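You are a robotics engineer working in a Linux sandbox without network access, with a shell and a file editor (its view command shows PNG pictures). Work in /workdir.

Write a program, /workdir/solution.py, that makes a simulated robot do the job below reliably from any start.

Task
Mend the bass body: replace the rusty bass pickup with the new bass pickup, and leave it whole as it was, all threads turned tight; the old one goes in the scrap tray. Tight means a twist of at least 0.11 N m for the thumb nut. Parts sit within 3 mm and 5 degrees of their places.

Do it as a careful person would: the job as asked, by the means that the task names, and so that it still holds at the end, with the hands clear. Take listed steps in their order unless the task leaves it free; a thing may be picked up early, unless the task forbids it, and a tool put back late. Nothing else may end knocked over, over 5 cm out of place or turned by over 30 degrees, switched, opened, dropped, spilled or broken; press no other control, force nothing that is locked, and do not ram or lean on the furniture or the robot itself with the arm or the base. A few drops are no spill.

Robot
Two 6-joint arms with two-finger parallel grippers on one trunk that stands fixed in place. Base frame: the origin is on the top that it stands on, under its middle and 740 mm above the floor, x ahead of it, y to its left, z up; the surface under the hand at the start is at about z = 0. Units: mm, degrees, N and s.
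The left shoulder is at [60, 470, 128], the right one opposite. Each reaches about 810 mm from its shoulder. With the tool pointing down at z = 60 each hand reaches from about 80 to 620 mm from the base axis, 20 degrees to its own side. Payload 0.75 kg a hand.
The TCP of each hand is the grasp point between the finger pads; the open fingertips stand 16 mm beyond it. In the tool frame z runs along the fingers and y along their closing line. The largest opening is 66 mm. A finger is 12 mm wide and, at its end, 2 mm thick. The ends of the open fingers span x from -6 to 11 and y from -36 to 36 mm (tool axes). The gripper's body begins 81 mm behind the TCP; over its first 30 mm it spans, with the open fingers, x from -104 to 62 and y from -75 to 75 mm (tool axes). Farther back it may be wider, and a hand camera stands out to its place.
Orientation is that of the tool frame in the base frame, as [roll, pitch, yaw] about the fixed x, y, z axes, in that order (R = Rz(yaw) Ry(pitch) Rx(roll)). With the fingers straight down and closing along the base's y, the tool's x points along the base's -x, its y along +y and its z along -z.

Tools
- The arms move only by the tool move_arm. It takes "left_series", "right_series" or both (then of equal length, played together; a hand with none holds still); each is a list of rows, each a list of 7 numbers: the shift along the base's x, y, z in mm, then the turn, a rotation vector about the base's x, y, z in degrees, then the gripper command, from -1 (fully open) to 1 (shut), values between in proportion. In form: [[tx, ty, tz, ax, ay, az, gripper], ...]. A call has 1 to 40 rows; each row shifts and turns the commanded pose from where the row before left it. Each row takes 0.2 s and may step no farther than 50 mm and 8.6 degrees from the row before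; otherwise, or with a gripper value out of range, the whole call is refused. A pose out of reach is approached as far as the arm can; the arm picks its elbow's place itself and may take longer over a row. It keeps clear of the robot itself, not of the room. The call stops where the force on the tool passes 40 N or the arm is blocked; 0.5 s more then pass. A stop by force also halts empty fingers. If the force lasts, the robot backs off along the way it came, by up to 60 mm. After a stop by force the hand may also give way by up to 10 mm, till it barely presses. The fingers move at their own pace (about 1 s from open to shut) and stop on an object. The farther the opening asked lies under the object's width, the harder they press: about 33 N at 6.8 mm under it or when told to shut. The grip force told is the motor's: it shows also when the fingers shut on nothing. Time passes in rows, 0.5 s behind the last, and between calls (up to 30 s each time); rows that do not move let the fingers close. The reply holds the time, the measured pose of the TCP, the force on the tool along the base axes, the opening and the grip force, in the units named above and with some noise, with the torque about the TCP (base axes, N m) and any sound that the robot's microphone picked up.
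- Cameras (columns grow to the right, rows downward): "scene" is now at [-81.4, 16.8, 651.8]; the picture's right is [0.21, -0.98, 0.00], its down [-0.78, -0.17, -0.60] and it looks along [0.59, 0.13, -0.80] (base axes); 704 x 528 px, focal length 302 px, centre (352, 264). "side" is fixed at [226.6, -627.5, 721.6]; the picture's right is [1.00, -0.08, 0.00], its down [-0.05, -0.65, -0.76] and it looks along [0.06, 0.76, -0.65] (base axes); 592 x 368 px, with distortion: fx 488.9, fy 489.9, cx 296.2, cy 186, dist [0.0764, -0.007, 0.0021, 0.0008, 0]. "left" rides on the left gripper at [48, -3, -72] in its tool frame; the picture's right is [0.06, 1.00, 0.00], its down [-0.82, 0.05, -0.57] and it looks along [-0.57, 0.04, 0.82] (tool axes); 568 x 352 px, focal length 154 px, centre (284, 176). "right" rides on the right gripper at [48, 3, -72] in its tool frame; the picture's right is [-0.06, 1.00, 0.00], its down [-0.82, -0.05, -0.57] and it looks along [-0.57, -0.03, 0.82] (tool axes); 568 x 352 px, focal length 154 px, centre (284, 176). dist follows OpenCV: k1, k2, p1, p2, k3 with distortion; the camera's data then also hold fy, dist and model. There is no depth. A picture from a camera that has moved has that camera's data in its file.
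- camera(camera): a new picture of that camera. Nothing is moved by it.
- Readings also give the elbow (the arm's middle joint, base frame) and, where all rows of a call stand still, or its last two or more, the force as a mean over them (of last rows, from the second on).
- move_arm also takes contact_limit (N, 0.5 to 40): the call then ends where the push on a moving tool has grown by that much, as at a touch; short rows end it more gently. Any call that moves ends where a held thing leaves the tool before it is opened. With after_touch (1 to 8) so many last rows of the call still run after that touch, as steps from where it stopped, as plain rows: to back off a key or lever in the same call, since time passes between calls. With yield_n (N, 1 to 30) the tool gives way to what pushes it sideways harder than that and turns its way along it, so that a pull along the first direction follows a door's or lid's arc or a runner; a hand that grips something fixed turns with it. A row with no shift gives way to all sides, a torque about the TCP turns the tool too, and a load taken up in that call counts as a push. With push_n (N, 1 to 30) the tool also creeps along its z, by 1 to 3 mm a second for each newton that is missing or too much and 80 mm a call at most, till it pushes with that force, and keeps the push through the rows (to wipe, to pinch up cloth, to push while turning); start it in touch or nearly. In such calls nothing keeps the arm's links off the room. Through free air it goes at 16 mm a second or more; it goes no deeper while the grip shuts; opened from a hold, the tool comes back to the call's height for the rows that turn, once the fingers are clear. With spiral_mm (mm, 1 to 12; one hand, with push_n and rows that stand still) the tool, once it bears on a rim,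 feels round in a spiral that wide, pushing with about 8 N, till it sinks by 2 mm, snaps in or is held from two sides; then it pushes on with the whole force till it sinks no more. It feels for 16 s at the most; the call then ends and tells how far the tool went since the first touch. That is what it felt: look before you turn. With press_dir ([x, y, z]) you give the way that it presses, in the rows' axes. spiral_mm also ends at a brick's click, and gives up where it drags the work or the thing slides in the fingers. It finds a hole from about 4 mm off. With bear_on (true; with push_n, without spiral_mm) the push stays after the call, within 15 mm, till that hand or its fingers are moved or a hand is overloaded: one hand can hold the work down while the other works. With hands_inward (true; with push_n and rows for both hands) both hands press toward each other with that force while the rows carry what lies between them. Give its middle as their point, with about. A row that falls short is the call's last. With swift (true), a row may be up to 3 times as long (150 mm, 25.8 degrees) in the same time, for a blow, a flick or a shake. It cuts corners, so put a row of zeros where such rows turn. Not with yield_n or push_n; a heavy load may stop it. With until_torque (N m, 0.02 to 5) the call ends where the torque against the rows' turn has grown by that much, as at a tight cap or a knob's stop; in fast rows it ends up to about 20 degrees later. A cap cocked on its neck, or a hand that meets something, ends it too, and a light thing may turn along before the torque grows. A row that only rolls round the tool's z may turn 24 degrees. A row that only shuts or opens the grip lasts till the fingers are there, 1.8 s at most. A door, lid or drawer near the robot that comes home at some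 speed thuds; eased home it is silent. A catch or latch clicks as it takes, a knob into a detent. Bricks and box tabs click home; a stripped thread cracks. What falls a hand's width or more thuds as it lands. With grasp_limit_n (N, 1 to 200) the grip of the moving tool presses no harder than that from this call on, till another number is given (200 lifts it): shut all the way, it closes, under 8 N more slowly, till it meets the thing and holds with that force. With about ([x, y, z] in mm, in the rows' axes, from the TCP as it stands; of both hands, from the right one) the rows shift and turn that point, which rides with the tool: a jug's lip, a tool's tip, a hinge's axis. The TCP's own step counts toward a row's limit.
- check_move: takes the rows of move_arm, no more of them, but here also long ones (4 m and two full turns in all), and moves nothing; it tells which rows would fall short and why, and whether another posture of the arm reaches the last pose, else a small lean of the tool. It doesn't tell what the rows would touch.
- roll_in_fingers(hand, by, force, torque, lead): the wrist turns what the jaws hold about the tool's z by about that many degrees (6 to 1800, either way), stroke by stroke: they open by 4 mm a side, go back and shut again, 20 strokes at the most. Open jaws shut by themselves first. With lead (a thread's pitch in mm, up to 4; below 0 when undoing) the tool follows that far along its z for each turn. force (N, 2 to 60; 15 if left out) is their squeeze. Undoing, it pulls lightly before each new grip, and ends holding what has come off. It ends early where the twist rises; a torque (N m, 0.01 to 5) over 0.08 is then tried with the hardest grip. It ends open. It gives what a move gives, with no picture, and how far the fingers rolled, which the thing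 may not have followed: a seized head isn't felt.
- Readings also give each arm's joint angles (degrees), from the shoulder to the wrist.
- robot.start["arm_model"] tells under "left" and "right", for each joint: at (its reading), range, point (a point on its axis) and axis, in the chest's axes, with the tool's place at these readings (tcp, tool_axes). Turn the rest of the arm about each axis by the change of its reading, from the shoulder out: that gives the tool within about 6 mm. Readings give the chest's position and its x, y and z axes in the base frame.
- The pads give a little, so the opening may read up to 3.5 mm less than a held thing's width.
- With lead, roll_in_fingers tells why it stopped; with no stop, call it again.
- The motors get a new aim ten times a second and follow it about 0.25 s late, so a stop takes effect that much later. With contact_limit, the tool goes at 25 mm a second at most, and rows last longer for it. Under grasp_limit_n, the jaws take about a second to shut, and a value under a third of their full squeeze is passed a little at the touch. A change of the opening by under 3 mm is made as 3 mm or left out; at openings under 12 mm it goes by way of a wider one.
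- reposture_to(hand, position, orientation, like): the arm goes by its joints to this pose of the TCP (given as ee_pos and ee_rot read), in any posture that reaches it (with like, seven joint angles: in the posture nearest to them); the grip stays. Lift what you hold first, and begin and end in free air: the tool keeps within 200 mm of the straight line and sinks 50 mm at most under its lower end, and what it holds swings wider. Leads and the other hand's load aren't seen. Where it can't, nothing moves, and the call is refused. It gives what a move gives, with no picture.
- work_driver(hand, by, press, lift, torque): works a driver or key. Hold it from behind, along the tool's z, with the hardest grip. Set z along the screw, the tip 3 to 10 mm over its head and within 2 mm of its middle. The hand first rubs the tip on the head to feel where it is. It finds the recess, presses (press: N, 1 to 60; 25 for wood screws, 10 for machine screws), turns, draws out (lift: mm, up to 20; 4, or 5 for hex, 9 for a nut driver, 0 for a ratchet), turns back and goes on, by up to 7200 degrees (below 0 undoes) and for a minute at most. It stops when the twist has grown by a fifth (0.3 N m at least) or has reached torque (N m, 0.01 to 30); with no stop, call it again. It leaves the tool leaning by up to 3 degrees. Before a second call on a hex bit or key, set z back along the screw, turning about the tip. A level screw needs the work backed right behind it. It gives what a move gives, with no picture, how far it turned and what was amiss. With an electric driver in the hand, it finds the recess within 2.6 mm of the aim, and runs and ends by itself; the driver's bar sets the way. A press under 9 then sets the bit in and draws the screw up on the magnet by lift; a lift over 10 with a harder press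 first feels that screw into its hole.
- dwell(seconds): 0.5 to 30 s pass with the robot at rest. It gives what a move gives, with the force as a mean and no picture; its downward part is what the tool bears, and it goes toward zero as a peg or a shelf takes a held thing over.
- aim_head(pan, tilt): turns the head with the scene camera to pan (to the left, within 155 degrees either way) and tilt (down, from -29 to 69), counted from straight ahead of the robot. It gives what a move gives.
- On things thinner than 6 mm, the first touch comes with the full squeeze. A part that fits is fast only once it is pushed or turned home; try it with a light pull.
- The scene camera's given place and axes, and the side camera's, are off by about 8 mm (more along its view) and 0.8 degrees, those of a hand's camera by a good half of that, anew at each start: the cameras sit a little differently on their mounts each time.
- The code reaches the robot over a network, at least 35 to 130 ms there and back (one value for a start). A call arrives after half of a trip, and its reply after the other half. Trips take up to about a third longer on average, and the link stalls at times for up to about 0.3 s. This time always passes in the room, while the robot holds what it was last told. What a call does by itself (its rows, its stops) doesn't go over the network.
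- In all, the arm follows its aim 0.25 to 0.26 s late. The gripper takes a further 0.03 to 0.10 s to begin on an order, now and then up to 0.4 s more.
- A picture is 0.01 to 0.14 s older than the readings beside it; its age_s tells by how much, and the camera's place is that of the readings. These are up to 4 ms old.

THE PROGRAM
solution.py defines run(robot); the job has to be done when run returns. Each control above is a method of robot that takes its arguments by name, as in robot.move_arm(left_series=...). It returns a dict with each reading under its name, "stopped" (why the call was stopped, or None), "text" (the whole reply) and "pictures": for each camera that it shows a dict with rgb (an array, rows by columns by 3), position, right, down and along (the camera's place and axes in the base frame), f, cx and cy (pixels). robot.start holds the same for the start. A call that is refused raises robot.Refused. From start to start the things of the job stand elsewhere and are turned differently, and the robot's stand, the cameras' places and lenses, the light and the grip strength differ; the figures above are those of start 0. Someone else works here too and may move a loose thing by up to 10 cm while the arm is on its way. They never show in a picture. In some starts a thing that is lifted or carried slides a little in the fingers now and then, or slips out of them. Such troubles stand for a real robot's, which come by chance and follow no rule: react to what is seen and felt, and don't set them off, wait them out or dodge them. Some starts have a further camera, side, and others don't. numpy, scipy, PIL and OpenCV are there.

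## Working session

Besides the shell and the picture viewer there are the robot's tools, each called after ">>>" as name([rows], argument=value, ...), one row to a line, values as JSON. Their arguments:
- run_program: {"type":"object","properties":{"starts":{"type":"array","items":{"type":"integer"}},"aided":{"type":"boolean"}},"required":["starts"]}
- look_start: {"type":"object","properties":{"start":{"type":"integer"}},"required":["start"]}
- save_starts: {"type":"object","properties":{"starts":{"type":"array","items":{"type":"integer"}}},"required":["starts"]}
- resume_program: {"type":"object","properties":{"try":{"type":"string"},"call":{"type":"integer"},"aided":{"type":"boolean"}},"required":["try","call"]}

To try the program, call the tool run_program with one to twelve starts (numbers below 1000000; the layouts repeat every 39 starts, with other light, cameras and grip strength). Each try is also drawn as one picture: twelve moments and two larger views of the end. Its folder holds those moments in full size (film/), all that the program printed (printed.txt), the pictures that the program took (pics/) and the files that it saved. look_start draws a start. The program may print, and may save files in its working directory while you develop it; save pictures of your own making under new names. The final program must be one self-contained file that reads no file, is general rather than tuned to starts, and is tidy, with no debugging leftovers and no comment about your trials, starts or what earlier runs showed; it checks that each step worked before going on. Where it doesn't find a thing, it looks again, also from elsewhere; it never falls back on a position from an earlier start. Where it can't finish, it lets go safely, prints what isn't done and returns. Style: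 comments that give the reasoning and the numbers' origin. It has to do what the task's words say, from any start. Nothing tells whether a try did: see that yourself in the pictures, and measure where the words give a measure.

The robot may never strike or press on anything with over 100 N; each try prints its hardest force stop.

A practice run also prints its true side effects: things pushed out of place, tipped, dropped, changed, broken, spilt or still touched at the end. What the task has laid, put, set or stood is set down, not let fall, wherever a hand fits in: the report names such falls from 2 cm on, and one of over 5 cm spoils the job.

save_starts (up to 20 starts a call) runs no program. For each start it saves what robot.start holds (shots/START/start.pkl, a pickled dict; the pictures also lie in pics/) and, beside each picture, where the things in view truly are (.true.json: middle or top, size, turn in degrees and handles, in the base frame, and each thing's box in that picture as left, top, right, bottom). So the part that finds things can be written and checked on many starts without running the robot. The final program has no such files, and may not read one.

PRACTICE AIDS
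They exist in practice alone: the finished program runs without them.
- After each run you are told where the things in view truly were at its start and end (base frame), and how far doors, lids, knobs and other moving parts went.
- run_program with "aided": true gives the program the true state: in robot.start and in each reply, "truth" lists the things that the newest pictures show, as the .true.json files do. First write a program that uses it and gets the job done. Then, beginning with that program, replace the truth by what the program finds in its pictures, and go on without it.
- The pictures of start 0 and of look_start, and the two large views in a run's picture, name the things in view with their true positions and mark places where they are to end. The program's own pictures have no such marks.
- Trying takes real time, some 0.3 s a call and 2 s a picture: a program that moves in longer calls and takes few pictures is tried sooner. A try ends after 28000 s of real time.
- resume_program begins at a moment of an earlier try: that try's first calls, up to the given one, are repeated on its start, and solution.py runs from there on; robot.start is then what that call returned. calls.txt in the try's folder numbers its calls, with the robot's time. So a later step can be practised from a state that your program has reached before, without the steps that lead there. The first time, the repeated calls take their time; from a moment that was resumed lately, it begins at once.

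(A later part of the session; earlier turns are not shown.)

```bash
cd /workdir && cat > /tmp/a.py <<'E'
import json,pickle,glob,os
import numpy as np
d=pickle.load(open('shots/0/start.pkl','rb'))
for k,v in d.items():
    if k!='pictures': print(k,':',v)
for s in range(39):
    if not os.path.exists(f'shots/{s}'): continue
    T={}
    for f in glob.glob(f'shots/{s}/pics/*.true.json'):
        for t in json.load(open(f))['things']:
            if 'centre' in t: T[(t['name'],tuple(t['centre']))]=t
    d=pickle.load(open(f'shots/{s}/start.pkl','rb'))
    print('==',s,list(d['pictures']),d['left_ee_pos'],d['right_ee_pos'])
    for k,t in sorted(T.items()):
        if 'bushing' in k[0] or 'string' in k[0]: continue
        print('   ',k[0],[int(x) for x in k[1]],[int(x) for x in t['size']],t['yaw'],end=';')
    print()
E
python3 /tmp/a.py
```

```text
stopped : None
text : t: 0.0
left_ee_pos: [294.9, 194.6, 262.7]
left_ee_rot: [179.4, -0.5, 179.8]
left_ft_force: [0.0, 0.7, 0.0]
left_wrist_torque: [-0.01, -0.01, -0.01]
left_finger_gap: 66.0
left_gripper_force: 0.1
left_joint angles: [49.5, 1.4, 0.0, 81.7, 0.0, 97.8, 49.3]
left_elbow: [103.9, 419.0, 426.1]
right_ee_pos: [281.2, -64.4, 268.5]
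right_ee_rot: [-179.2, -0.4, -179.8]
right_ft_force: [-0.2, 0.4, 0.3]
right_wrist_torque: [0.0, 0.0, 0.0]
right_finger_gap: 66.0
right_gripper_force: 0.1
right_joint angles: [61.4, 24.8, 0.0, 47.1, 0.0, 109.0, 61.1]
right_elbow: [146.0, -311.9, 375.0]
chest position: [0.0, 0.0, 127.9]
chest axes: [[1.0, 0.0, 0.0], [0.0, 1.0, 0.0], [0.0, 0.0, 1.0]]
head pan, tilt: [12.1, 53.0]
t : 0.0
left_ee_pos : [294.9, 194.6, 262.7]
left_ee_rot : [179.4, -0.5, 179.8]
left_ft_force : [0.0, 0.7, 0.0]
left_wrist_torque : [-0.01, -0.01, -0.01]
left_finger_gap : 66.0
left_gripper_force : 0.1
left_joint angles : [49.5, 1.4, 0.0, 81.7, 0.0, 97.8, 49.3]
left_elbow : [103.9, 419.0, 426.1]
right_ee_pos : [281.2, -64.4, 268.5]
right_ee_rot : [-179.2, -0.4, -179.8]
right_ft_force : [-0.2, 0.4, 0.3]
right_wrist_torque : [0.0, 0.0, 0.0]
right_finger_gap : 66.0
right_gripper_force : 0.1
right_joint angles : [61.4, 24.8, 0.0, 47.1, 0.0, 109.0, 61.1]
right_elbow : [146.0, -311.9, 375.0]
chest position : [0.0, 0.0, 127.9]
chest axes : [[1.0, 0.0, 0.0], [0.0, 1.0, 0.0], [0.0, 0.0, 1.0]]
head pan, tilt : [12.1, 53.0]
arm_model : {'left': {'at': [49.52, 1.43, 0.01, 81.67, 0.03, 97.78, 49.32], 'range': [[-175.0, 175.0], [-104.0, 70.0], [0.0, 0.0], [2.0, 178.0], [-175.0, 175.0], [-105.0, 126.0], [-175.0, 175.0]], 'point': [[60.0, 470.0, -48.0], [60.0, 470.0, 0.0], [60.0, 470.0, 0.0], [103.5, 419.0, 298.5], [232.4, 268.0, 322.5], [296.9, 192.5, 334.5], [295.8, 193.6, 229.7]], 'axis': [[0.0, 0.0, -1.0], [0.7607, 0.6491, 0.0], [0.0, 0.0, 0.0], [0.7607, 0.6491, 0.0], [-0.6444, 0.7552, -0.1201], [0.7607, 0.6491, -0.0005], [0.0103, -0.0114, 0.9999]], 'slides': [False, False, False, False, False, False, False], 'tcp': [294.9, 194.7, 134.8], 'tool_axes': [[-1.0, 0.0027, 0.0096], [0.0028, 0.9999, 0.0113], [-0.0095,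 0.0114, -0.9999]]}, 'right': {'at': [61.39, 24.82, 0.0, 47.15, 0.01, 108.96, 61.14], 'range': [[-175.0, 175.0], [-104.0, 70.0], [0.0, 0.0], [2.0, 178.0], [-175.0, 175.0], [-105.0, 126.0], [-175.0, 175.0]], 'point': [[60.0, -470.0, -48.0], [60.0, -470.0, 0.0], [60.0, -470.0, 0.0], [146.2, -312.0, 247.3], [237.2, -145.0, 309.3], [282.8, -61.6, 340.2], [281.9, -63.0, 235.5]], 'axis': [[0.0, 0.0, 1.0], [-0.8779, 0.4788, 0.0], [0.0, 0.0, 0.0], [-0.8779, 0.4788, 0.0], [0.4553, 0.8348, 0.3096], [-0.8779, 0.4788, 0.0002], [-0.0079, -0.0141, -0.9999]], 'slides': [False, False, False, False, False, False, False], 'tcp': [281.3, -64.4, 140.5], 'tool_axes': [[-1.0, -0.0037, 0.0072], [-0.0038, 0.9999, -0.0141], [-0.0071, -0.0141, -0.9999]]}}
== 0 ['scene', 'right', 'left', 'side'] [294.9, 194.6, 262.7] [281.2, -64.4, 268.5]
    bass body [336, -22, 27] [352, 264, 54] -90.0;    bass pickguard [326, -40, 49] [224, 197, 18] -90.0;    bass pickup [335, -70, 42] [34, 92, 27] -90.0;    bass pickup [438, 366, 14] [34, 92, 27] -31.0;    parts board [295, -305, 10] [104, 184, 19] -90.0;    rusty bass pickup [335, 10, 42] [34, 92, 27] -90.0;    scrap tray [145, 277, 12] [110, 130, 24] 159.0;    thumb nut [263, -107, 48] [19, 19, 11] -90.0;    thumb nut [403, 51, 48] [19, 19, 11] -90.0;    volume knob [253, 43, 53] [21, 21, 20] -90.0;
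== 1 ['scene', 'right', 'left', 'side'] [346.7, 293.1, 248.4] [287.6, -24.3, 222.3]
    bass body [336, -23, 27] [352, 264, 54] -90.0;    bass body leaflet [607, 2, 139] [420, 170, 277] -89.0;    bass pickguard [326, -40, 49] [224, 197, 18] -90.0;    bass pickup [257, 386, 14] [34, 92, 27] 162.0;    bass pickup [335, -70, 42] [34, 92, 27] -90.0;    parts board [295, -305, 10] [104, 184, 19] -90.0;    rusty bass pickup [335, 10, 42] [34, 92, 27] -90.0;    scrap tray [488, 313, 12] [110, 130, 24] -117.0;    thumb nut [263, -107, 48] [19, 19, 11] -90.0;    thumb nut [403, 51, 48] [19, 19, 11] -90.0;    volume knob [253, 43, 53] [21, 21, 20] -90.0;
== 2 ['scene', 'right', 'left', 'side'] [294.7, 195.0, 266.5] [280.5, -68.6, 260.4]
    bass body [336, -22, 27] [352, 264, 54] -90.0;    bass pickguard [326, -40, 49] [224, 197, 18] -90.0;    bass pickup [293, 237, 14] [34, 92, 27] 143.0;    bass pickup [335, -70, 42] [34, 92, 27] -90.0;    parts board [295, -305, 10] [104, 184, 19] -90.0;    rusty bass pickup [335, 10, 42] [34, 92, 27] -90.0;    scrap tray [131, 279, 12] [110, 130, 24] 8.0;    thumb nut [263, -107, 48] [19, 19, 11] -90.0;    thumb nut [403, 51, 48] [19, 19, 11] -90.0;    volume knob [253, 43, 53] [21, 21, 20] -90.0;
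== 3 ['scene', 'right', 'left', 'side'] [423.6, 386.3, 248.6] [288.8, -11.2, 222.3]
    bass body [336, -23, 27] [352, 264, 54] -90.0;    bass body leaflet [606, -59, 139] [420, 170, 277] -99.0;    bass pickguard [326, -40, 49] [224, 197, 18] -90.0;    bass pickup [223, 424, 14] [34, 92, 27] 162.0;    bass pickup [335, -70, 42] [34, 92, 27] -90.0;    label feeder [306, 620, 38] [120, 118, 75] -90.0;    rusty bass pickup [335, 10, 42] [34, 92, 27] -90.0;    scrap tray [355, 260, 12] [110, 130, 24] -101.0;    shipping label [280, 620, 75] [92, 114, 0] -90.0;    thumb nut [263, -107, 48] [19, 19, 11] -90.0;    thumb nut [403, 51, 48] [19, 19, 11] -90.0;    volume knob [253, 43, 53] [21, 21, 20] -90.0;
== 4 ['scene', 'right', 'left', 'side'] [296.5, 193.3, 295.7] [288.1, -20.1, 222.2]
    bass body [336, -23, 27] [352, 264, 54] -90.0;    bass body leaflet [611, -18, 139] [420, 170, 277] -84.0;    bass pickguard [326, -40, 49] [224, 197, 18] -90.0;    bass pickup [162, 300, 14] [34, 92, 27] 73.0;    bass pickup [335, -70, 42] [34, 92, 27] -90.0;    parts board [295, -305, 10] [104, 184, 19] -90.0;    rusty bass pickup [335, 10, 42] [34, 92, 27] -90.0;    scrap tray [340, 282, 12] [110, 130, 24] -14.0;    thumb nut [263, -107, 48] [19, 19, 11] -90.0;    thumb nut [403, 51, 48] [19, 19, 11] -90.0;    volume knob [253, 43, 53] [21, 21, 20] -90.0;
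== 5 ['scene', 'right', 'left', 'side'] [339.4, 243.8, 247.6] [350.3, -41.3, 222.2]
    bass body [336, -23, 27] [352, 264, 54] -90.0;    bass body leaflet [616, 72, 139] [420, 170, 277] -91.0;    bass pickguard [326, -40, 49] [224, 197, 18] -90.0;    bass pickup [228, 304, 14] [34, 92, 27] -163.0;    bass pickup [335, -70, 42] [34, 92, 27] -90.0;    parts board [295, -305, 10] [104, 184, 19] -90.0;    rusty bass pickup [335, 10, 42] [34, 92, 27] -90.0;    scrap tray [404, 305, 12] [110, 130, 24] -127.0;    thumb nut [263, -107, 48] [19, 19, 11] -90.0;    thumb nut [403, 51, 48] [19, 19, 11] -90.0;    volume knob [253, 43, 53] [21, 21, 20] -90.0;
== 6 ['scene', 'right', 'left', 'side'] [340.7, 241.2, 224.5] [347.1, -62.8, 222.1]
    bass body [336, -23, 27] [352, 264, 54] -90.0;    bass body leaflet [589, 20, 139] [420, 170, 277] -87.0;    bass pickguard [326, -40, 49] [224, 197, 18] -90.0;    bass pickup [335, -70, 42] [34, 92, 27] -90.0;    bass pickup [406, 273, 14] [34, 92, 27] -111.0;    parts board [295, -305, 10] [104, 184, 19] -90.0;    rusty bass pickup [335, 10, 42] [34, 92, 27] -90.0;    scrap tray [188, 317, 12] [110, 130, 24] 138.0;    thumb nut [263, -107, 48] [19, 19, 11] -90.0;    thumb nut [403, 51, 48] [19, 19, 11] -90.0;    volume knob [253, 43, 53] [21, 21, 20] -90.0;
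== 7 ['scene', 'right', 'left', 'side'] [273.6, 225.1, 331.6] [351.7, -35.8, 221.6]
    bass body [336, -23, 27] [352, 264, 54] -90.0;    bass body leaflet [603, -102, 139] [420, 170, 277] -88.0;    bass pickguard [326, -40, 49] [224, 197, 18] -90.0;    bass pickup [219, 382, 14] [34, 92, 27] -68.0;    bass pickup [335, -70, 42] [34, 92, 27] -90.0;    parts board [295, -305, 10] [104, 184, 19] -90.0;    rusty bass pickup [335, 10, 42] [34, 92, 27] -90.0;    scrap tray [246, 251, 12] [110, 130, 24] -62.0;    thumb nut [263, -107, 48] [19, 19, 11] -90.0;    thumb nut [403, 51, 48] [19, 19, 11] -90.0;    volume knob [253, 43, 53] [21, 21, 20] -90.0;
== 8 ['scene', 'right', 'left', 'side'] [353.1, 299.3, 293.0] [350.3, -45.9, 222.0]
    bass body [336, -23, 27] [352, 264, 54] -90.0;    bass body leaflet [605, -64, 139] [420, 170, 277] -82.0;    bass pickguard [326, -40, 49] [224, 197, 18] -90.0;    bass pickup [200, 219, 14] [34, 92, 27] -176.0;    bass pickup [335, -70, 42] [34, 92, 27] -90.0;    parts board [295, -305, 10] [104, 184, 19] -90.0;    rusty bass pickup [335, 10, 42] [34, 92, 27] -90.0;    scrap tray [329, 302, 12] [110, 130, 24] 79.0;    thumb nut [263, -107, 48] [19, 19, 11] -90.0;    thumb nut [403, 51, 48] [19, 19, 11] -90.0;    volume knob [253, 43, 53] [21, 21, 20] -90.0;
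== 9 ['scene', 'right', 'left', 'side'] [326.4, 260.9, 270.8] [344.8, -73.9, 222.0]
    bass body [336, -23, 27] [352, 264, 54] -90.0;    bass body leaflet [588, -136, 139] [420, 170, 277] -87.0;    bass pickguard [326, -40, 49] [224, 197, 18] -90.0;    bass pickup [335, -70, 42] [34, 92, 27] -90.0;    bass pickup [510, 256, 14] [34, 92, 27] -66.0;    parts board [295, -305, 10] [104, 184, 19] -90.0;    rusty bass pickup [335, 10, 42] [34, 92, 27] -90.0;    scrap tray [214, 296, 12] [110, 130, 24] 141.0;    thumb nut [263, -107, 48] [19, 19, 11] -90.0;    thumb nut [403, 51, 48] [19, 19, 11] -90.0;    volume knob [253, 43, 53] [21, 21, 20] -90.0;
== 10 ['scene', 'right', 'left', 'side'] [401.4, 333.1, 247.7] [282.8, -58.3, 272.2]
    bass body [336, -22, 27] [352, 264, 54] -90.0;    bass pickguard [326, -40, 49] [224, 197, 18] -90.0;    bass pickup [335, -70, 42] [34, 92, 27] -90.0;    bass pickup [370, 257, 14] [34, 92, 27] -65.0;    label feeder [306, 620, 38] [120, 118, 75] -90.0;    parts board [295, -305, 10] [104, 184, 19] -90.0;    rusty bass pickup [335, 10, 42] [34, 92, 27] -90.0;    shipping label [280, 620, 75] [92, 114, 0] -90.0;    thumb nut [263, -107, 48] [19, 19, 11] -90.0;    thumb nut [403, 51, 48] [19, 19, 11] -90.0;    volume knob [253, 43, 53] [21, 21, 20] -90.0;
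== 11 ['scene', 'right', 'left', 'side'] [301.8, 183.7, 254.3] [349.1, -52.6, 222.2]
    bass body [336, -23, 27] [352, 264, 54] -90.0;    bass body leaflet [639, -65, 139] [420, 170, 277] -91.0;    bass pickguard [326, -40, 49] [224, 197, 18] -90.0;    bass pickup [335, -70, 42] [34, 92, 27] -90.0;    bass pickup [504, 231, 14] [34, 92, 27] -27.0;    parts board [295, -305, 10] [104, 184, 19] -90.0;    rusty bass pickup [335, 10, 42] [34, 92, 27] -90.0;    scrap tray [111, 254, 12] [110, 130, 24] 90.0;    thumb nut [263, -107, 48] [19, 19, 11] -90.0;    thumb nut [403, 51, 48] [19, 19, 11] -90.0;    volume knob [253, 43, 53] [21, 21, 20] -90.0;
== 12 ['scene', 'right', 'left', 'side'] [271.3, 227.3, 316.0] [347.4, -62.7, 222.3]
    bass body [336, -23, 27] [352, 264, 54] -90.0;    bass body leaflet [584, -129, 139] [420, 170, 277] -88.0;    bass pickguard [326, -40, 49] [224, 197, 18] -90.0;    bass pickup [178, 282, 14] [34, 92, 27] -64.0;    bass pickup [335, -70, 42] [34, 92, 27] -90.0;    parts board [295, -305, 10] [104, 184, 19] -90.0;    rusty bass pickup [335, 10, 42] [34, 92, 27] -90.0;    scrap tray [324, 278, 12] [110, 130, 24] 30.0;    thumb nut [263, -107, 48] [19, 19, 11] -90.0;    thumb nut [403, 51, 48] [19, 19, 11] -90.0;    volume knob [253, 43, 53] [21, 21, 20] -90.0;
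== 13 ['scene', 'right', 'left', 'side'] [304.6, 286.6, 323.7] [348.8, -55.6, 221.6]
    bass body [336, -23, 27] [352, 264, 54] -90.0;    bass body leaflet [634, -77, 139] [420, 170, 277] -88.0;    bass pickguard [326, -40, 49] [224, 197, 18] -90.0;    bass pickup [335, -70, 42] [34, 92, 27] -90.0;    bass pickup [407, 406, 14] [34, 92, 27] -35.0;    parts board [295, -305, 10] [104, 184, 19] -90.0;    rusty bass pickup [335, 10, 42] [34, 92, 27] -90.0;    scrap tray [265, 251, 12] [110, 130, 24] -67.0;    thumb nut [263, -107, 48] [19, 19, 11] -90.0;    thumb nut [403, 51, 48] [19, 19, 11] -90.0;    volume knob [253, 43, 53] [21, 21, 20] -90.0;
== 14 ['scene', 'right', 'left', 'side'] [278.4, 218.7, 329.4] [281.4, -64.5, 268.1]
    bass body [336, -23, 27] [352, 264, 54] -90.0;    bass pickguard [326, -40, 49] [224, 197, 18] -90.0;    bass pickup [331, 364, 14] [34, 92, 27] 90.0;    bass pickup [335, -70, 42] [34, 92, 27] -90.0;    parts board [295, -305, 10] [104, 184, 19] -90.0;    rusty bass pickup [335, 10, 42] [34, 92, 27] -90.0;    scrap tray [272, 254, 12] [110, 130, 24] 70.0;    thumb nut [263, -107, 48] [19, 19, 11] -90.0;    thumb nut [403, 51, 48] [19, 19, 11] -90.0;    volume knob [253, 43, 53] [21, 21, 20] -90.0;
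== 15 ['scene', 'right', 'left', 'side'] [357.2, 312.3, 257.1] [288.3, -10.5, 221.7]
    bass body [336, -23, 27] [352, 264, 54] -90.0;    bass body leaflet [609, -33, 139] [420, 170, 277] -86.0;    bass pickguard [326, -40, 49] [224, 197, 18] -90.0;    bass pickup [335, -70, 42] [34, 92, 27] -90.0;    bass pickup [404, 418, 14] [34, 92, 27] -46.0;    parts board [295, -305, 10] [104, 184, 19] -90.0;    rusty bass pickup [335, 10, 42] [34, 92, 27] -90.0;    scrap tray [246, 287, 12] [110, 130, 24] -124.0;    shipping label [280, 620, 75] [92, 114, 0] -90.0;    thumb nut [263, -107, 48] [19, 19, 11] -90.0;    thumb nut [403, 51, 48] [19, 19, 11] -90.0;    volume knob [253, 43, 53] [21, 21, 20] -90.0;
== 16 ['scene', 'right', 'left', 'side'] [331.3, 254.8, 258.2] [287.6, -27.5, 222.1]
    bass body [336, -23, 27] [352, 264, 54] -90.0;    bass body leaflet [610, -49, 139] [420, 170, 277] -100.0;    bass pickguard [326, -40, 49] [224, 197, 18] -90.0;    bass pickup [335, -70, 42] [34, 92, 27] -90.0;    bass pickup [383, 385, 14] [34, 92, 27] 44.0;    parts board [295, -305, 10] [104, 184, 19] -90.0;    rusty bass pickup [335, 10, 42] [34, 92, 27] -90.0;    scrap tray [252, 243, 12] [110, 130, 24] -88.0;    thumb nut [263, -107, 48] [19, 19, 11] -90.0;    thumb nut [403, 51, 48] [19, 19, 11] -90.0;    volume knob [253, 43, 53] [21, 21, 20] -90.0;
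== 17 ['scene', 'right', 'left', 'side'] [303.6, 181.2, 279.3] [339.5, -94.5, 222.3]
    bass body [336, -23, 27] [352, 264, 54] -90.0;    bass body leaflet [599, -21, 139] [420, 170, 277] -87.0;    bass pickguard [326, -40, 49] [224, 197, 18] -90.0;    bass pickup [335, -70, 42] [34, 92, 27] -90.0;    bass pickup [382, 230, 14] [34, 92, 27] -153.0;    parts board [295, -305, 10] [104, 184, 19] -90.0;    rusty bass pickup [335, 10, 42] [34, 92, 27] -90.0;    thumb nut [263, -107, 48] [19, 19, 11] -90.0;    thumb nut [403, 51, 48] [19, 19, 11] -90.0;    truss rod cover [321, -329, 17] [34, 22, 8] -90.0;    volume knob [253, 43, 53] [21, 21, 20] -90.0;
== 18 ['scene', 'right', 'left', 'side'] [291.9, 200.0, 292.7] [350.1, -44.0, 222.0]
    bass body [336, -23, 27] [352, 264, 54] -90.0;    bass body leaflet [629, -39, 139] [420, 170, 277] -94.0;    bass pickguard [326, -40, 49] [224, 197, 18] -90.0;    bass pickup [104, 248, 14] [34, 92, 27] -78.0;    bass pickup [335, -70, 42] [34, 92, 27] -90.0;    parts board [295, -305, 10] [104, 184, 19] -90.0;    rusty bass pickup [335, 10, 42] [34, 92, 27] -90.0;    scrap tray [345, 260, 12] [110, 130, 24] 58.0;    thumb nut [263, -107, 48] [19, 19, 11] -90.0;    thumb nut [403, 51, 48] [19, 19, 11] -90.0;    volume knob [253, 43, 53] [21, 21, 20] -90.0;
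== 19 ['scene', 'right', 'left', 'side'] [324.9, 263.4, 270.6] [284.7, -46.8, 267.3]
    bass body [336, -23, 27] [352, 264, 54] -90.0;    bass pickguard [326, -40, 49] [224, 197, 18] -90.0;    bass pickup [228, 375, 14] [34, 92, 27] 141.0;    bass pickup [335, -70, 42] [34, 92, 27] -90.0;    parts board [295, -305, 10] [104, 184, 19] -90.0;    rusty bass pickup [335, 10, 42] [34, 92, 27] -90.0;    scrap tray [354, 297, 12] [110, 130, 24] -92.0;    thumb nut [263, -107, 48] [19, 19, 11] -90.0;    thumb nut [403, 51, 48] [19, 19, 11] -90.0;    volume knob [253, 43, 53] [21, 21, 20] -90.0;
== 20 ['scene', 'right', 'left', 'side'] [331.5, 255.1, 267.9] [337.9, -99.8, 222.6]
    bass body [336, -23, 27] [352, 264, 54] -90.0;    bass pickguard [326, -40, 49] [224, 197, 18] -90.0;    bass pickup [335, -70, 42] [34, 92, 27] -90.0;    bass pickup [422, 293, 14] [34, 92, 27] -40.0;    parts board [295, -305, 10] [104, 184, 19] -90.0;    rusty bass pickup [335, 10, 42] [34, 92, 27] -90.0;    thumb nut [263, -107, 48] [19, 19, 11] -90.0;    thumb nut [403, 51, 48] [19, 19, 11] -90.0;    truss rod cover [321, -329, 17] [34, 22, 8] -90.0;    volume knob [253, 43, 53] [21, 21, 20] -90.0;
== 21 ['scene', 'right', 'left', 'side'] [310.0, 169.8, 256.6] [332.3, -117.4, 222.8]
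    bass body [336, -23, 27] [352, 264, 54] -90.0;    bass body leaflet [595, -107, 139] [420, 170, 277] -93.0;    bass pickguard [326, -40, 49] [224, 197, 18] -90.0;    bass pickup [149, 147, 14] [34, 92, 27] 1.0;    bass pickup [335, -70, 42] [34, 92, 27] -90.0;    parts board [295, -305, 10] [104, 184, 19] -90.0;    rusty bass pickup [335, 10, 42] [34, 92, 27] -90.0;    thumb nut [263, -107, 48] [19, 19, 11] -90.0;    thumb nut [403, 51, 48] [19, 19, 11] -90.0;    truss rod cover [321, -329, 17] [34, 22, 8] -90.0;    volume knob [253, 43, 53] [21, 21, 20] -90.0;
== 22 ['scene', 'right', 'left', 'side'] [294.5, 196.5, 291.8] [281.7, -62.7, 263.2]
    bass body [336, -23, 27] [352, 264, 54] -90.0;    bass body leaflet [582, 56, 139] [420, 170, 277] -93.0;    bass pickguard [326, -40, 49] [224, 197, 18] -90.0;    bass pickup [335, -70, 42] [34, 92, 27] -90.0;    bass pickup [483, 333, 14] [34, 92, 27] 129.0;    parts board [295, -305, 10] [104, 184, 19] -90.0;    rusty bass pickup [335, 10, 42] [34, 92, 27] -90.0;    scrap tray [156, 279, 12] [110, 130, 24] 115.0;    thumb nut [263, -107, 48] [19, 19, 11] -90.0;    thumb nut [403, 51, 48] [19, 19, 11] -90.0;    volume knob [253, 43, 53] [21, 21, 20] -90.0;
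== 23 ['scene', 'right', 'left', 'side'] [290.3, 202.6, 282.6] [340.5, -92.3, 222.4]
    bass body [336, -23, 27] [352, 264, 54] -90.0;    bass pickguard [326, -40, 49] [224, 197, 18] -90.0;    bass pickup [208, 253, 14] [34, 92, 27] 104.0;    bass pickup [335, -70, 42] [34, 92, 27] -90.0;    parts board [295, -305, 10] [104, 184, 19] -90.0;    rusty bass pickup [335, 10, 42] [34, 92, 27] -90.0;    scrap tray [415, 261, 12] [110, 130, 24] -148.0;    thumb nut [263, -107, 48] [19, 19, 11] -90.0;    thumb nut [403, 51, 48] [19, 19, 11] -90.0;    truss rod cover [321, -329, 17] [34, 22, 8] -90.0;    volume knob [253, 43, 53] [21, 21, 20] -90.0;
== 24 ['scene', 'right', 'left', 'side'] [273.8, 224.2, 311.4] [351.5, -38.8, 224.7]
    bass body [336, -23, 27] [352, 264, 54] -90.0;    bass body leaflet [586, -51, 139] [420, 170, 277] -94.0;    bass pickguard [326, -40, 49] [224, 197, 18] -90.0;    bass pickup [165, 311, 14] [34, 92, 27] 172.0;    bass pickup [335, -70, 42] [34, 92, 27] -90.0;    parts board [295, -305, 10] [104, 184, 19] -90.0;    rusty bass pickup [335, 10, 42] [34, 92, 27] -90.0;    scrap tray [320, 252, 12] [110, 130, 24] -8.0;    thumb nut [263, -107, 48] [19, 19, 11] -90.0;    thumb nut [403, 51, 48] [19, 19, 11] -90.0;    volume knob [253, 43, 53] [21, 21, 20] -90.0;
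== 25 ['scene', 'right', 'left', 'side'] [283.9, 390.6, 263.4] [395.7, -469.5, 203.8]
    bass neck leaflet [619, -590, 139] [420, 170, 277] -90.0;    bass pickguard [326, 10, 49] [224, 197, 18] -90.0;    bass pickup [335, -20, 42] [34, 92, 27] -90.0;    bass pickup [365, 475, 14] [34, 92, 27] -165.0;    machine head [222, -528, 27] [30, 72, 53] -180.0;    parts board [295, -255, 10] [104, 184, 19] -90.0;    rusty bass pickup [335, 60, 42] [34, 92, 27] -90.0;    scrap tray [194, 332, 12] [110, 130, 24] 107.0;    thumb nut [263, -57, 48] [19, 19, 11] -90.0;    thumb nut [403, 101, 48] [19, 19, 11] -90.0;    truss rod cover [321, -278, 17] [34, 22, 8] -90.0;    volume knob [253, 93, 53] [21, 21, 20] -90.0;
== 26 ['scene', 'right', 'left', 'side'] [415.0, 358.5, 224.1] [349.5, -52.4, 222.2]
    bass body [336, -23, 27] [352, 264, 54] -90.0;    bass body leaflet [627, -89, 139] [420, 170, 277] -94.0;    bass pickguard [326, -40, 49] [224, 197, 18] -90.0;    bass pickup [149, 323, 14] [34, 92, 27] -111.0;    bass pickup [335, -70, 42] [34, 92, 27] -90.0;    rusty bass pickup [335, 10, 42] [34, 92, 27] -90.0;    scrap tray [472, 292, 12] [110, 130, 24] 48.0;    shipping label [280, 620, 75] [92, 114, 0] -90.0;    thumb nut [263, -107, 48] [19, 19, 11] -90.0;    thumb nut [403, 51, 48] [19, 19, 11] -90.0;    volume knob [253, 43, 53] [21, 21, 20] -90.0;
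== 27 ['scene', 'right', 'left', 'side'] [374.9, 340.9, 254.6] [345.5, -70.5, 222.6]
    bass body [336, -23, 27] [352, 264, 54] -90.0;    bass body leaflet [638, -72, 139] [420, 170, 277] -89.0;    bass pickguard [326, -40, 49] [224, 197, 18] -90.0;    bass pickup [335, -70, 42] [34, 92, 27] -90.0;    bass pickup [428, 362, 14] [34, 92, 27] 92.0;    parts board [295, -305, 10] [104, 184, 19] -90.0;    rusty bass pickup [335, 10, 42] [34, 92, 27] -90.0;    scrap tray [222, 245, 12] [110, 130, 24] 82.0;    thumb nut [263, -107, 48] [19, 19, 11] -90.0;    thumb nut [403, 51, 48] [19, 19, 11] -90.0;    volume knob [253, 43, 53] [21, 21, 20] -90.0;
== 28 ['scene', 'right', 'left', 'side'] [378.6, 272.9, 224.0] [339.3, -95.5, 222.7]
    bass body [336, -23, 27] [352, 264, 54] -90.0;    bass body leaflet [579, -128, 139] [420, 170, 277] -93.0;    bass pickguard [326, -40, 49] [224, 197, 18] -90.0;    bass pickup [335, -70, 42] [34, 92, 27] -90.0;    bass pickup [430, 223, 14] [34, 92, 27] -70.0;    parts board [295, -305, 10] [104, 184, 19] -90.0;    rusty bass pickup [335, 10, 42] [34, 92, 27] -90.0;    scrap tray [279, 312, 12] [110, 130, 24] -50.0;    thumb nut [263, -107, 48] [19, 19, 11] -90.0;    thumb nut [403, 51, 48] [19, 19, 11] -90.0;    volume knob [253, 43, 53] [21, 21, 20] -90.0;
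== 29 ['scene', 'right', 'left', 'side'] [394.4, 373.4, 276.5] [350.9, -42.2, 221.5]
    bass body [336, -23, 27] [352, 264, 54] -90.0;    bass body leaflet [593, -12, 139] [420, 170, 277] -92.0;    bass pickguard [326, -40, 49] [224, 197, 18] -90.0;    bass pickup [291, 420, 14] [34, 92, 27] -43.0;    bass pickup [335, -70, 42] [34, 92, 27] -90.0;    rusty bass pickup [335, 10, 42] [34, 92, 27] -90.0;    scrap tray [308, 269, 12] [110, 130, 24] -174.0;    shipping label [280, 620, 75] [92, 114, 0] -90.0;    thumb nut [263, -107, 48] [19, 19, 11] -90.0;    thumb nut [403, 51, 48] [19, 19, 11] -90.0;    volume knob [253, 43, 53] [21, 21, 20] -90.0;
== 30 ['scene', 'right', 'left', 'side'] [339.5, 243.6, 252.1] [350.4, -44.8, 222.2]
    bass body [336, -23, 27] [352, 264, 54] -90.0;    bass body leaflet [601, -101, 139] [420, 170, 277] -99.0;    bass pickguard [326, -40, 49] [224, 197, 18] -90.0;    bass pickup [323, 487, 14] [34, 92, 27] -129.0;    bass pickup [335, -70, 42] [34, 92, 27] -90.0;    parts board [295, -305, 10] [104, 184, 19] -90.0;    rusty bass pickup [335, 10, 42] [34, 92, 27] -90.0;    scrap tray [403, 273, 12] [110, 130, 24] -49.0;    thumb nut [263, -107, 48] [19, 19, 11] -90.0;    thumb nut [403, 51, 48] [19, 19, 11] -90.0;    volume knob [253, 43, 53] [21, 21, 20] -90.0;
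== 31 ['scene', 'right', 'left', 'side'] [355.4, 280.8, 224.4] [338.6, -98.6, 222.7]
    bass body [336, -23, 27] [352, 264, 54] -90.0;    bass body leaflet [603, 14, 139] [420, 170, 277] -84.0;    bass pickguard [326, -40, 49] [224, 197, 18] -90.0;    bass pickup [335, -70, 42] [34, 92, 27] -90.0;    bass pickup [409, 309, 14] [34, 92, 27] -119.0;    parts board [295, -305, 10] [104, 184, 19] -90.0;    rusty bass pickup [335, 10, 42] [34, 92, 27] -90.0;    scrap tray [177, 236, 12] [110, 130, 24] -90.0;    thumb nut [263, -107, 48] [19, 19, 11] -90.0;    thumb nut [403, 51, 48] [19, 19, 11] -90.0;    volume knob [253, 43, 53] [21, 21, 20] -90.0;
== 32 ['scene', 'right', 'left', 'side'] [302.2, 183.3, 297.8] [279.1, -72.1, 277.6]
    bass body [336, -23, 27] [352, 264, 54] -90.0;    bass pickguard [326, -40, 49] [224, 197, 18] -90.0;    bass pickup [335, -70, 42] [34, 92, 27] -90.0;    bass pickup [395, 246, 14] [34, 92, 27] 178.0;    parts board [295, -305, 10] [104, 184, 19] -90.0;    rusty bass pickup [335, 10, 42] [34, 92, 27] -90.0;    scrap tray [287, 271, 12] [110, 130, 24] -9.0;    thumb nut [263, -107, 48] [19, 19, 11] -90.0;    thumb nut [403, 51, 48] [19, 19, 11] -90.0;    volume knob [253, 43, 53] [21, 21, 20] -90.0;
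== 33 ['scene', 'right', 'left', 'side'] [319.0, 270.6, 306.2] [342.3, -86.9, 243.1]
    bass body [336, -22, 27] [352, 264, 54] -90.0;    bass body leaflet [610, -114, 139] [420, 170, 277] -95.0;    bass pickguard [326, -40, 49] [224, 197, 18] -90.0;    bass pickup [335, -70, 42] [34, 92, 27] -90.0;    bass pickup [348, 282, 14] [34, 92, 27] -39.0;    parts board [295, -305, 10] [104, 184, 19] -90.0;    rusty bass pickup [335, 10, 42] [34, 92, 27] -90.0;    thumb nut [263, -107, 48] [19, 19, 11] -90.0;    thumb nut [403, 51, 48] [19, 19, 11] -90.0;    truss rod cover [321, -328, 17] [34, 22, 8] -90.0;    volume knob [253, 43, 53] [21, 21, 20] -90.0;
== 34 ['scene', 'right', 'left', 'side'] [335.3, 249.3, 224.4] [279.6, -71.4, 253.7]
    bass body [336, -23, 27] [352, 264, 54] -90.0;    bass pickguard [326, -40, 49] [224, 197, 18] -90.0;    bass pickup [175, 254, 14] [34, 92, 27] 162.0;    bass pickup [335, -70, 42] [34, 92, 27] -90.0;    parts board [295, -305, 10] [104, 184, 19] -90.0;    rusty bass pickup [335, 10, 42] [34, 92, 27] -90.0;    scrap tray [363, 267, 12] [110, 130, 24] 128.0;    thumb nut [263, -107, 48] [19, 19, 11] -90.0;    thumb nut [403, 51, 48] [19, 19, 11] -90.0;    volume knob [253, 43, 53] [21, 21, 20] -90.0;
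== 35 ['scene', 'right', 'left', 'side'] [351.6, 225.7, 224.1] [349.0, -52.2, 221.8]
    bass body [336, -23, 27] [352, 264, 54] -90.0;    bass body leaflet [602, -80, 139] [420, 170, 277] -97.0;    bass pickguard [326, -40, 49] [224, 197, 18] -90.0;    bass pickup [236, 361, 14] [34, 92, 27] -37.0;    bass pickup [335, -70, 42] [34, 92, 27] -90.0;    parts board [295, -305, 10] [104, 184, 19] -90.0;    rusty bass pickup [335, 10, 42] [34, 92, 27] -90.0;    scrap tray [422, 281, 12] [110, 130, 24] -133.0;    thumb nut [263, -107, 48] [19, 19, 11] -90.0;    thumb nut [403, 51, 48] [19, 19, 11] -90.0;    volume knob [253, 43, 53] [21, 21, 20] -90.0;
== 36 ['scene', 'right', 'left', 'side'] [299.2, 188.9, 261.6] [279.7, -72.3, 275.7]
    bass body [336, -22, 27] [352, 264, 54] -90.0;    bass pickguard [326, -40, 49] [224, 197, 18] -90.0;    bass pickup [213, 263, 14] [34, 92, 27] 167.0;    bass pickup [335, -70, 42] [34, 92, 27] -90.0;    parts board [295, -305, 10] [104, 184, 19] -90.0;    rusty bass pickup [335, 10, 42] [34, 92, 27] -90.0;    scrap tray [366, 273, 12] [110, 130, 24] 120.0;    thumb nut [263, -107, 48] [19, 19, 11] -90.0;    thumb nut [403, 51, 48] [19, 19, 11] -90.0;    volume knob [253, 43, 53] [21, 21, 20] -90.0;
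== 37 ['scene', 'right', 'left', 'side'] [278.4, 218.9, 311.0] [342.8, -80.6, 222.4]
    bass body [336, -23, 27] [352, 264, 54] -90.0;    bass body leaflet [594, -9, 139] [420, 170, 277] -95.0;    bass pickguard [326, -40, 49] [224, 197, 18] -90.0;    bass pickup [335, -70, 42] [34, 92, 27] -90.0;    bass pickup [365, 391, 14] [34, 92, 27] -11.0;    parts board [295, -305, 10] [104, 184, 19] -90.0;    rusty bass pickup [335, 10, 42] [34, 92, 27] -90.0;    scrap tray [362, 245, 12] [110, 130, 24] -93.0;    thumb nut [263, -107, 48] [19, 19, 11] -90.0;    thumb nut [403, 51, 48] [19, 19, 11] -90.0;    volume knob [253, 43, 53] [21, 21, 20] -90.0;
== 38 ['scene', 'right', 'left', 'side'] [368.1, 361.4, 224.5] [289.0, -5.0, 223.7]
    bass body [336, -23, 27] [352, 264, 54] -90.0;    bass body leaflet [589, -79, 139] [420, 170, 277] -88.0;    bass pickguard [326, -40, 49] [224, 197, 18] -90.0;    bass pickup [87, 291, 14] [34, 92, 27] 33.0;    bass pickup [335, -70, 42] [34, 92, 27] -90.0;    label feeder [306, 620, 38] [120, 118, 75] -90.0;    rusty bass pickup [335, 10, 42] [34, 92, 27] -90.0;    scrap tray [393, 408, 12] [110, 130, 24] 57.0;    shipping label [280, 620, 75] [92, 114, 0] -90.0;    thumb nut [263, -107, 48] [19, 19, 11] -90.0;    thumb nut [403, 51, 48] [19, 19, 11] -90.0;    volume knob [253, 43, 53] [21, 21, 20] -90.0;
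```

```bash
cd /workdir && mkdir -p v && cat > /tmp/m.py <<'E'
from PIL import Image
import sys
def mont(files,out,cols,scale=1,crop=None):
    ims=[Image.open(f).convert('RGB') for f in files]
    if crop: ims=[i.crop(crop) for i in ims]
    ims=[i.resize((int(i.width*scale),int(i.height*scale)),Image.LANCZOS) for i in ims]
    w=max(i.width for i in ims);h=max(i.height for i in ims)
    M=Image.new('RGB',(w*cols,h*((len(ims)+cols-1)//cols)))
    for k,i in enumerate(ims): M.paste(i,(k%cols*w,k//cols*h))
    M.save(out)
if __name__=='__main__':
    mont([f'shots/{s}/pics/000_scene.png' for s in (1,7,10,17,20,21,25,33,38)],'v/a.png',3,0.9)
    mont([f'shots/0/pics/000_side.png'],'v/b.png',1,4,(240,70,592,368))
E
cp /tmp/m.py m.py; python3 m.py
```

```text
(no output)
```

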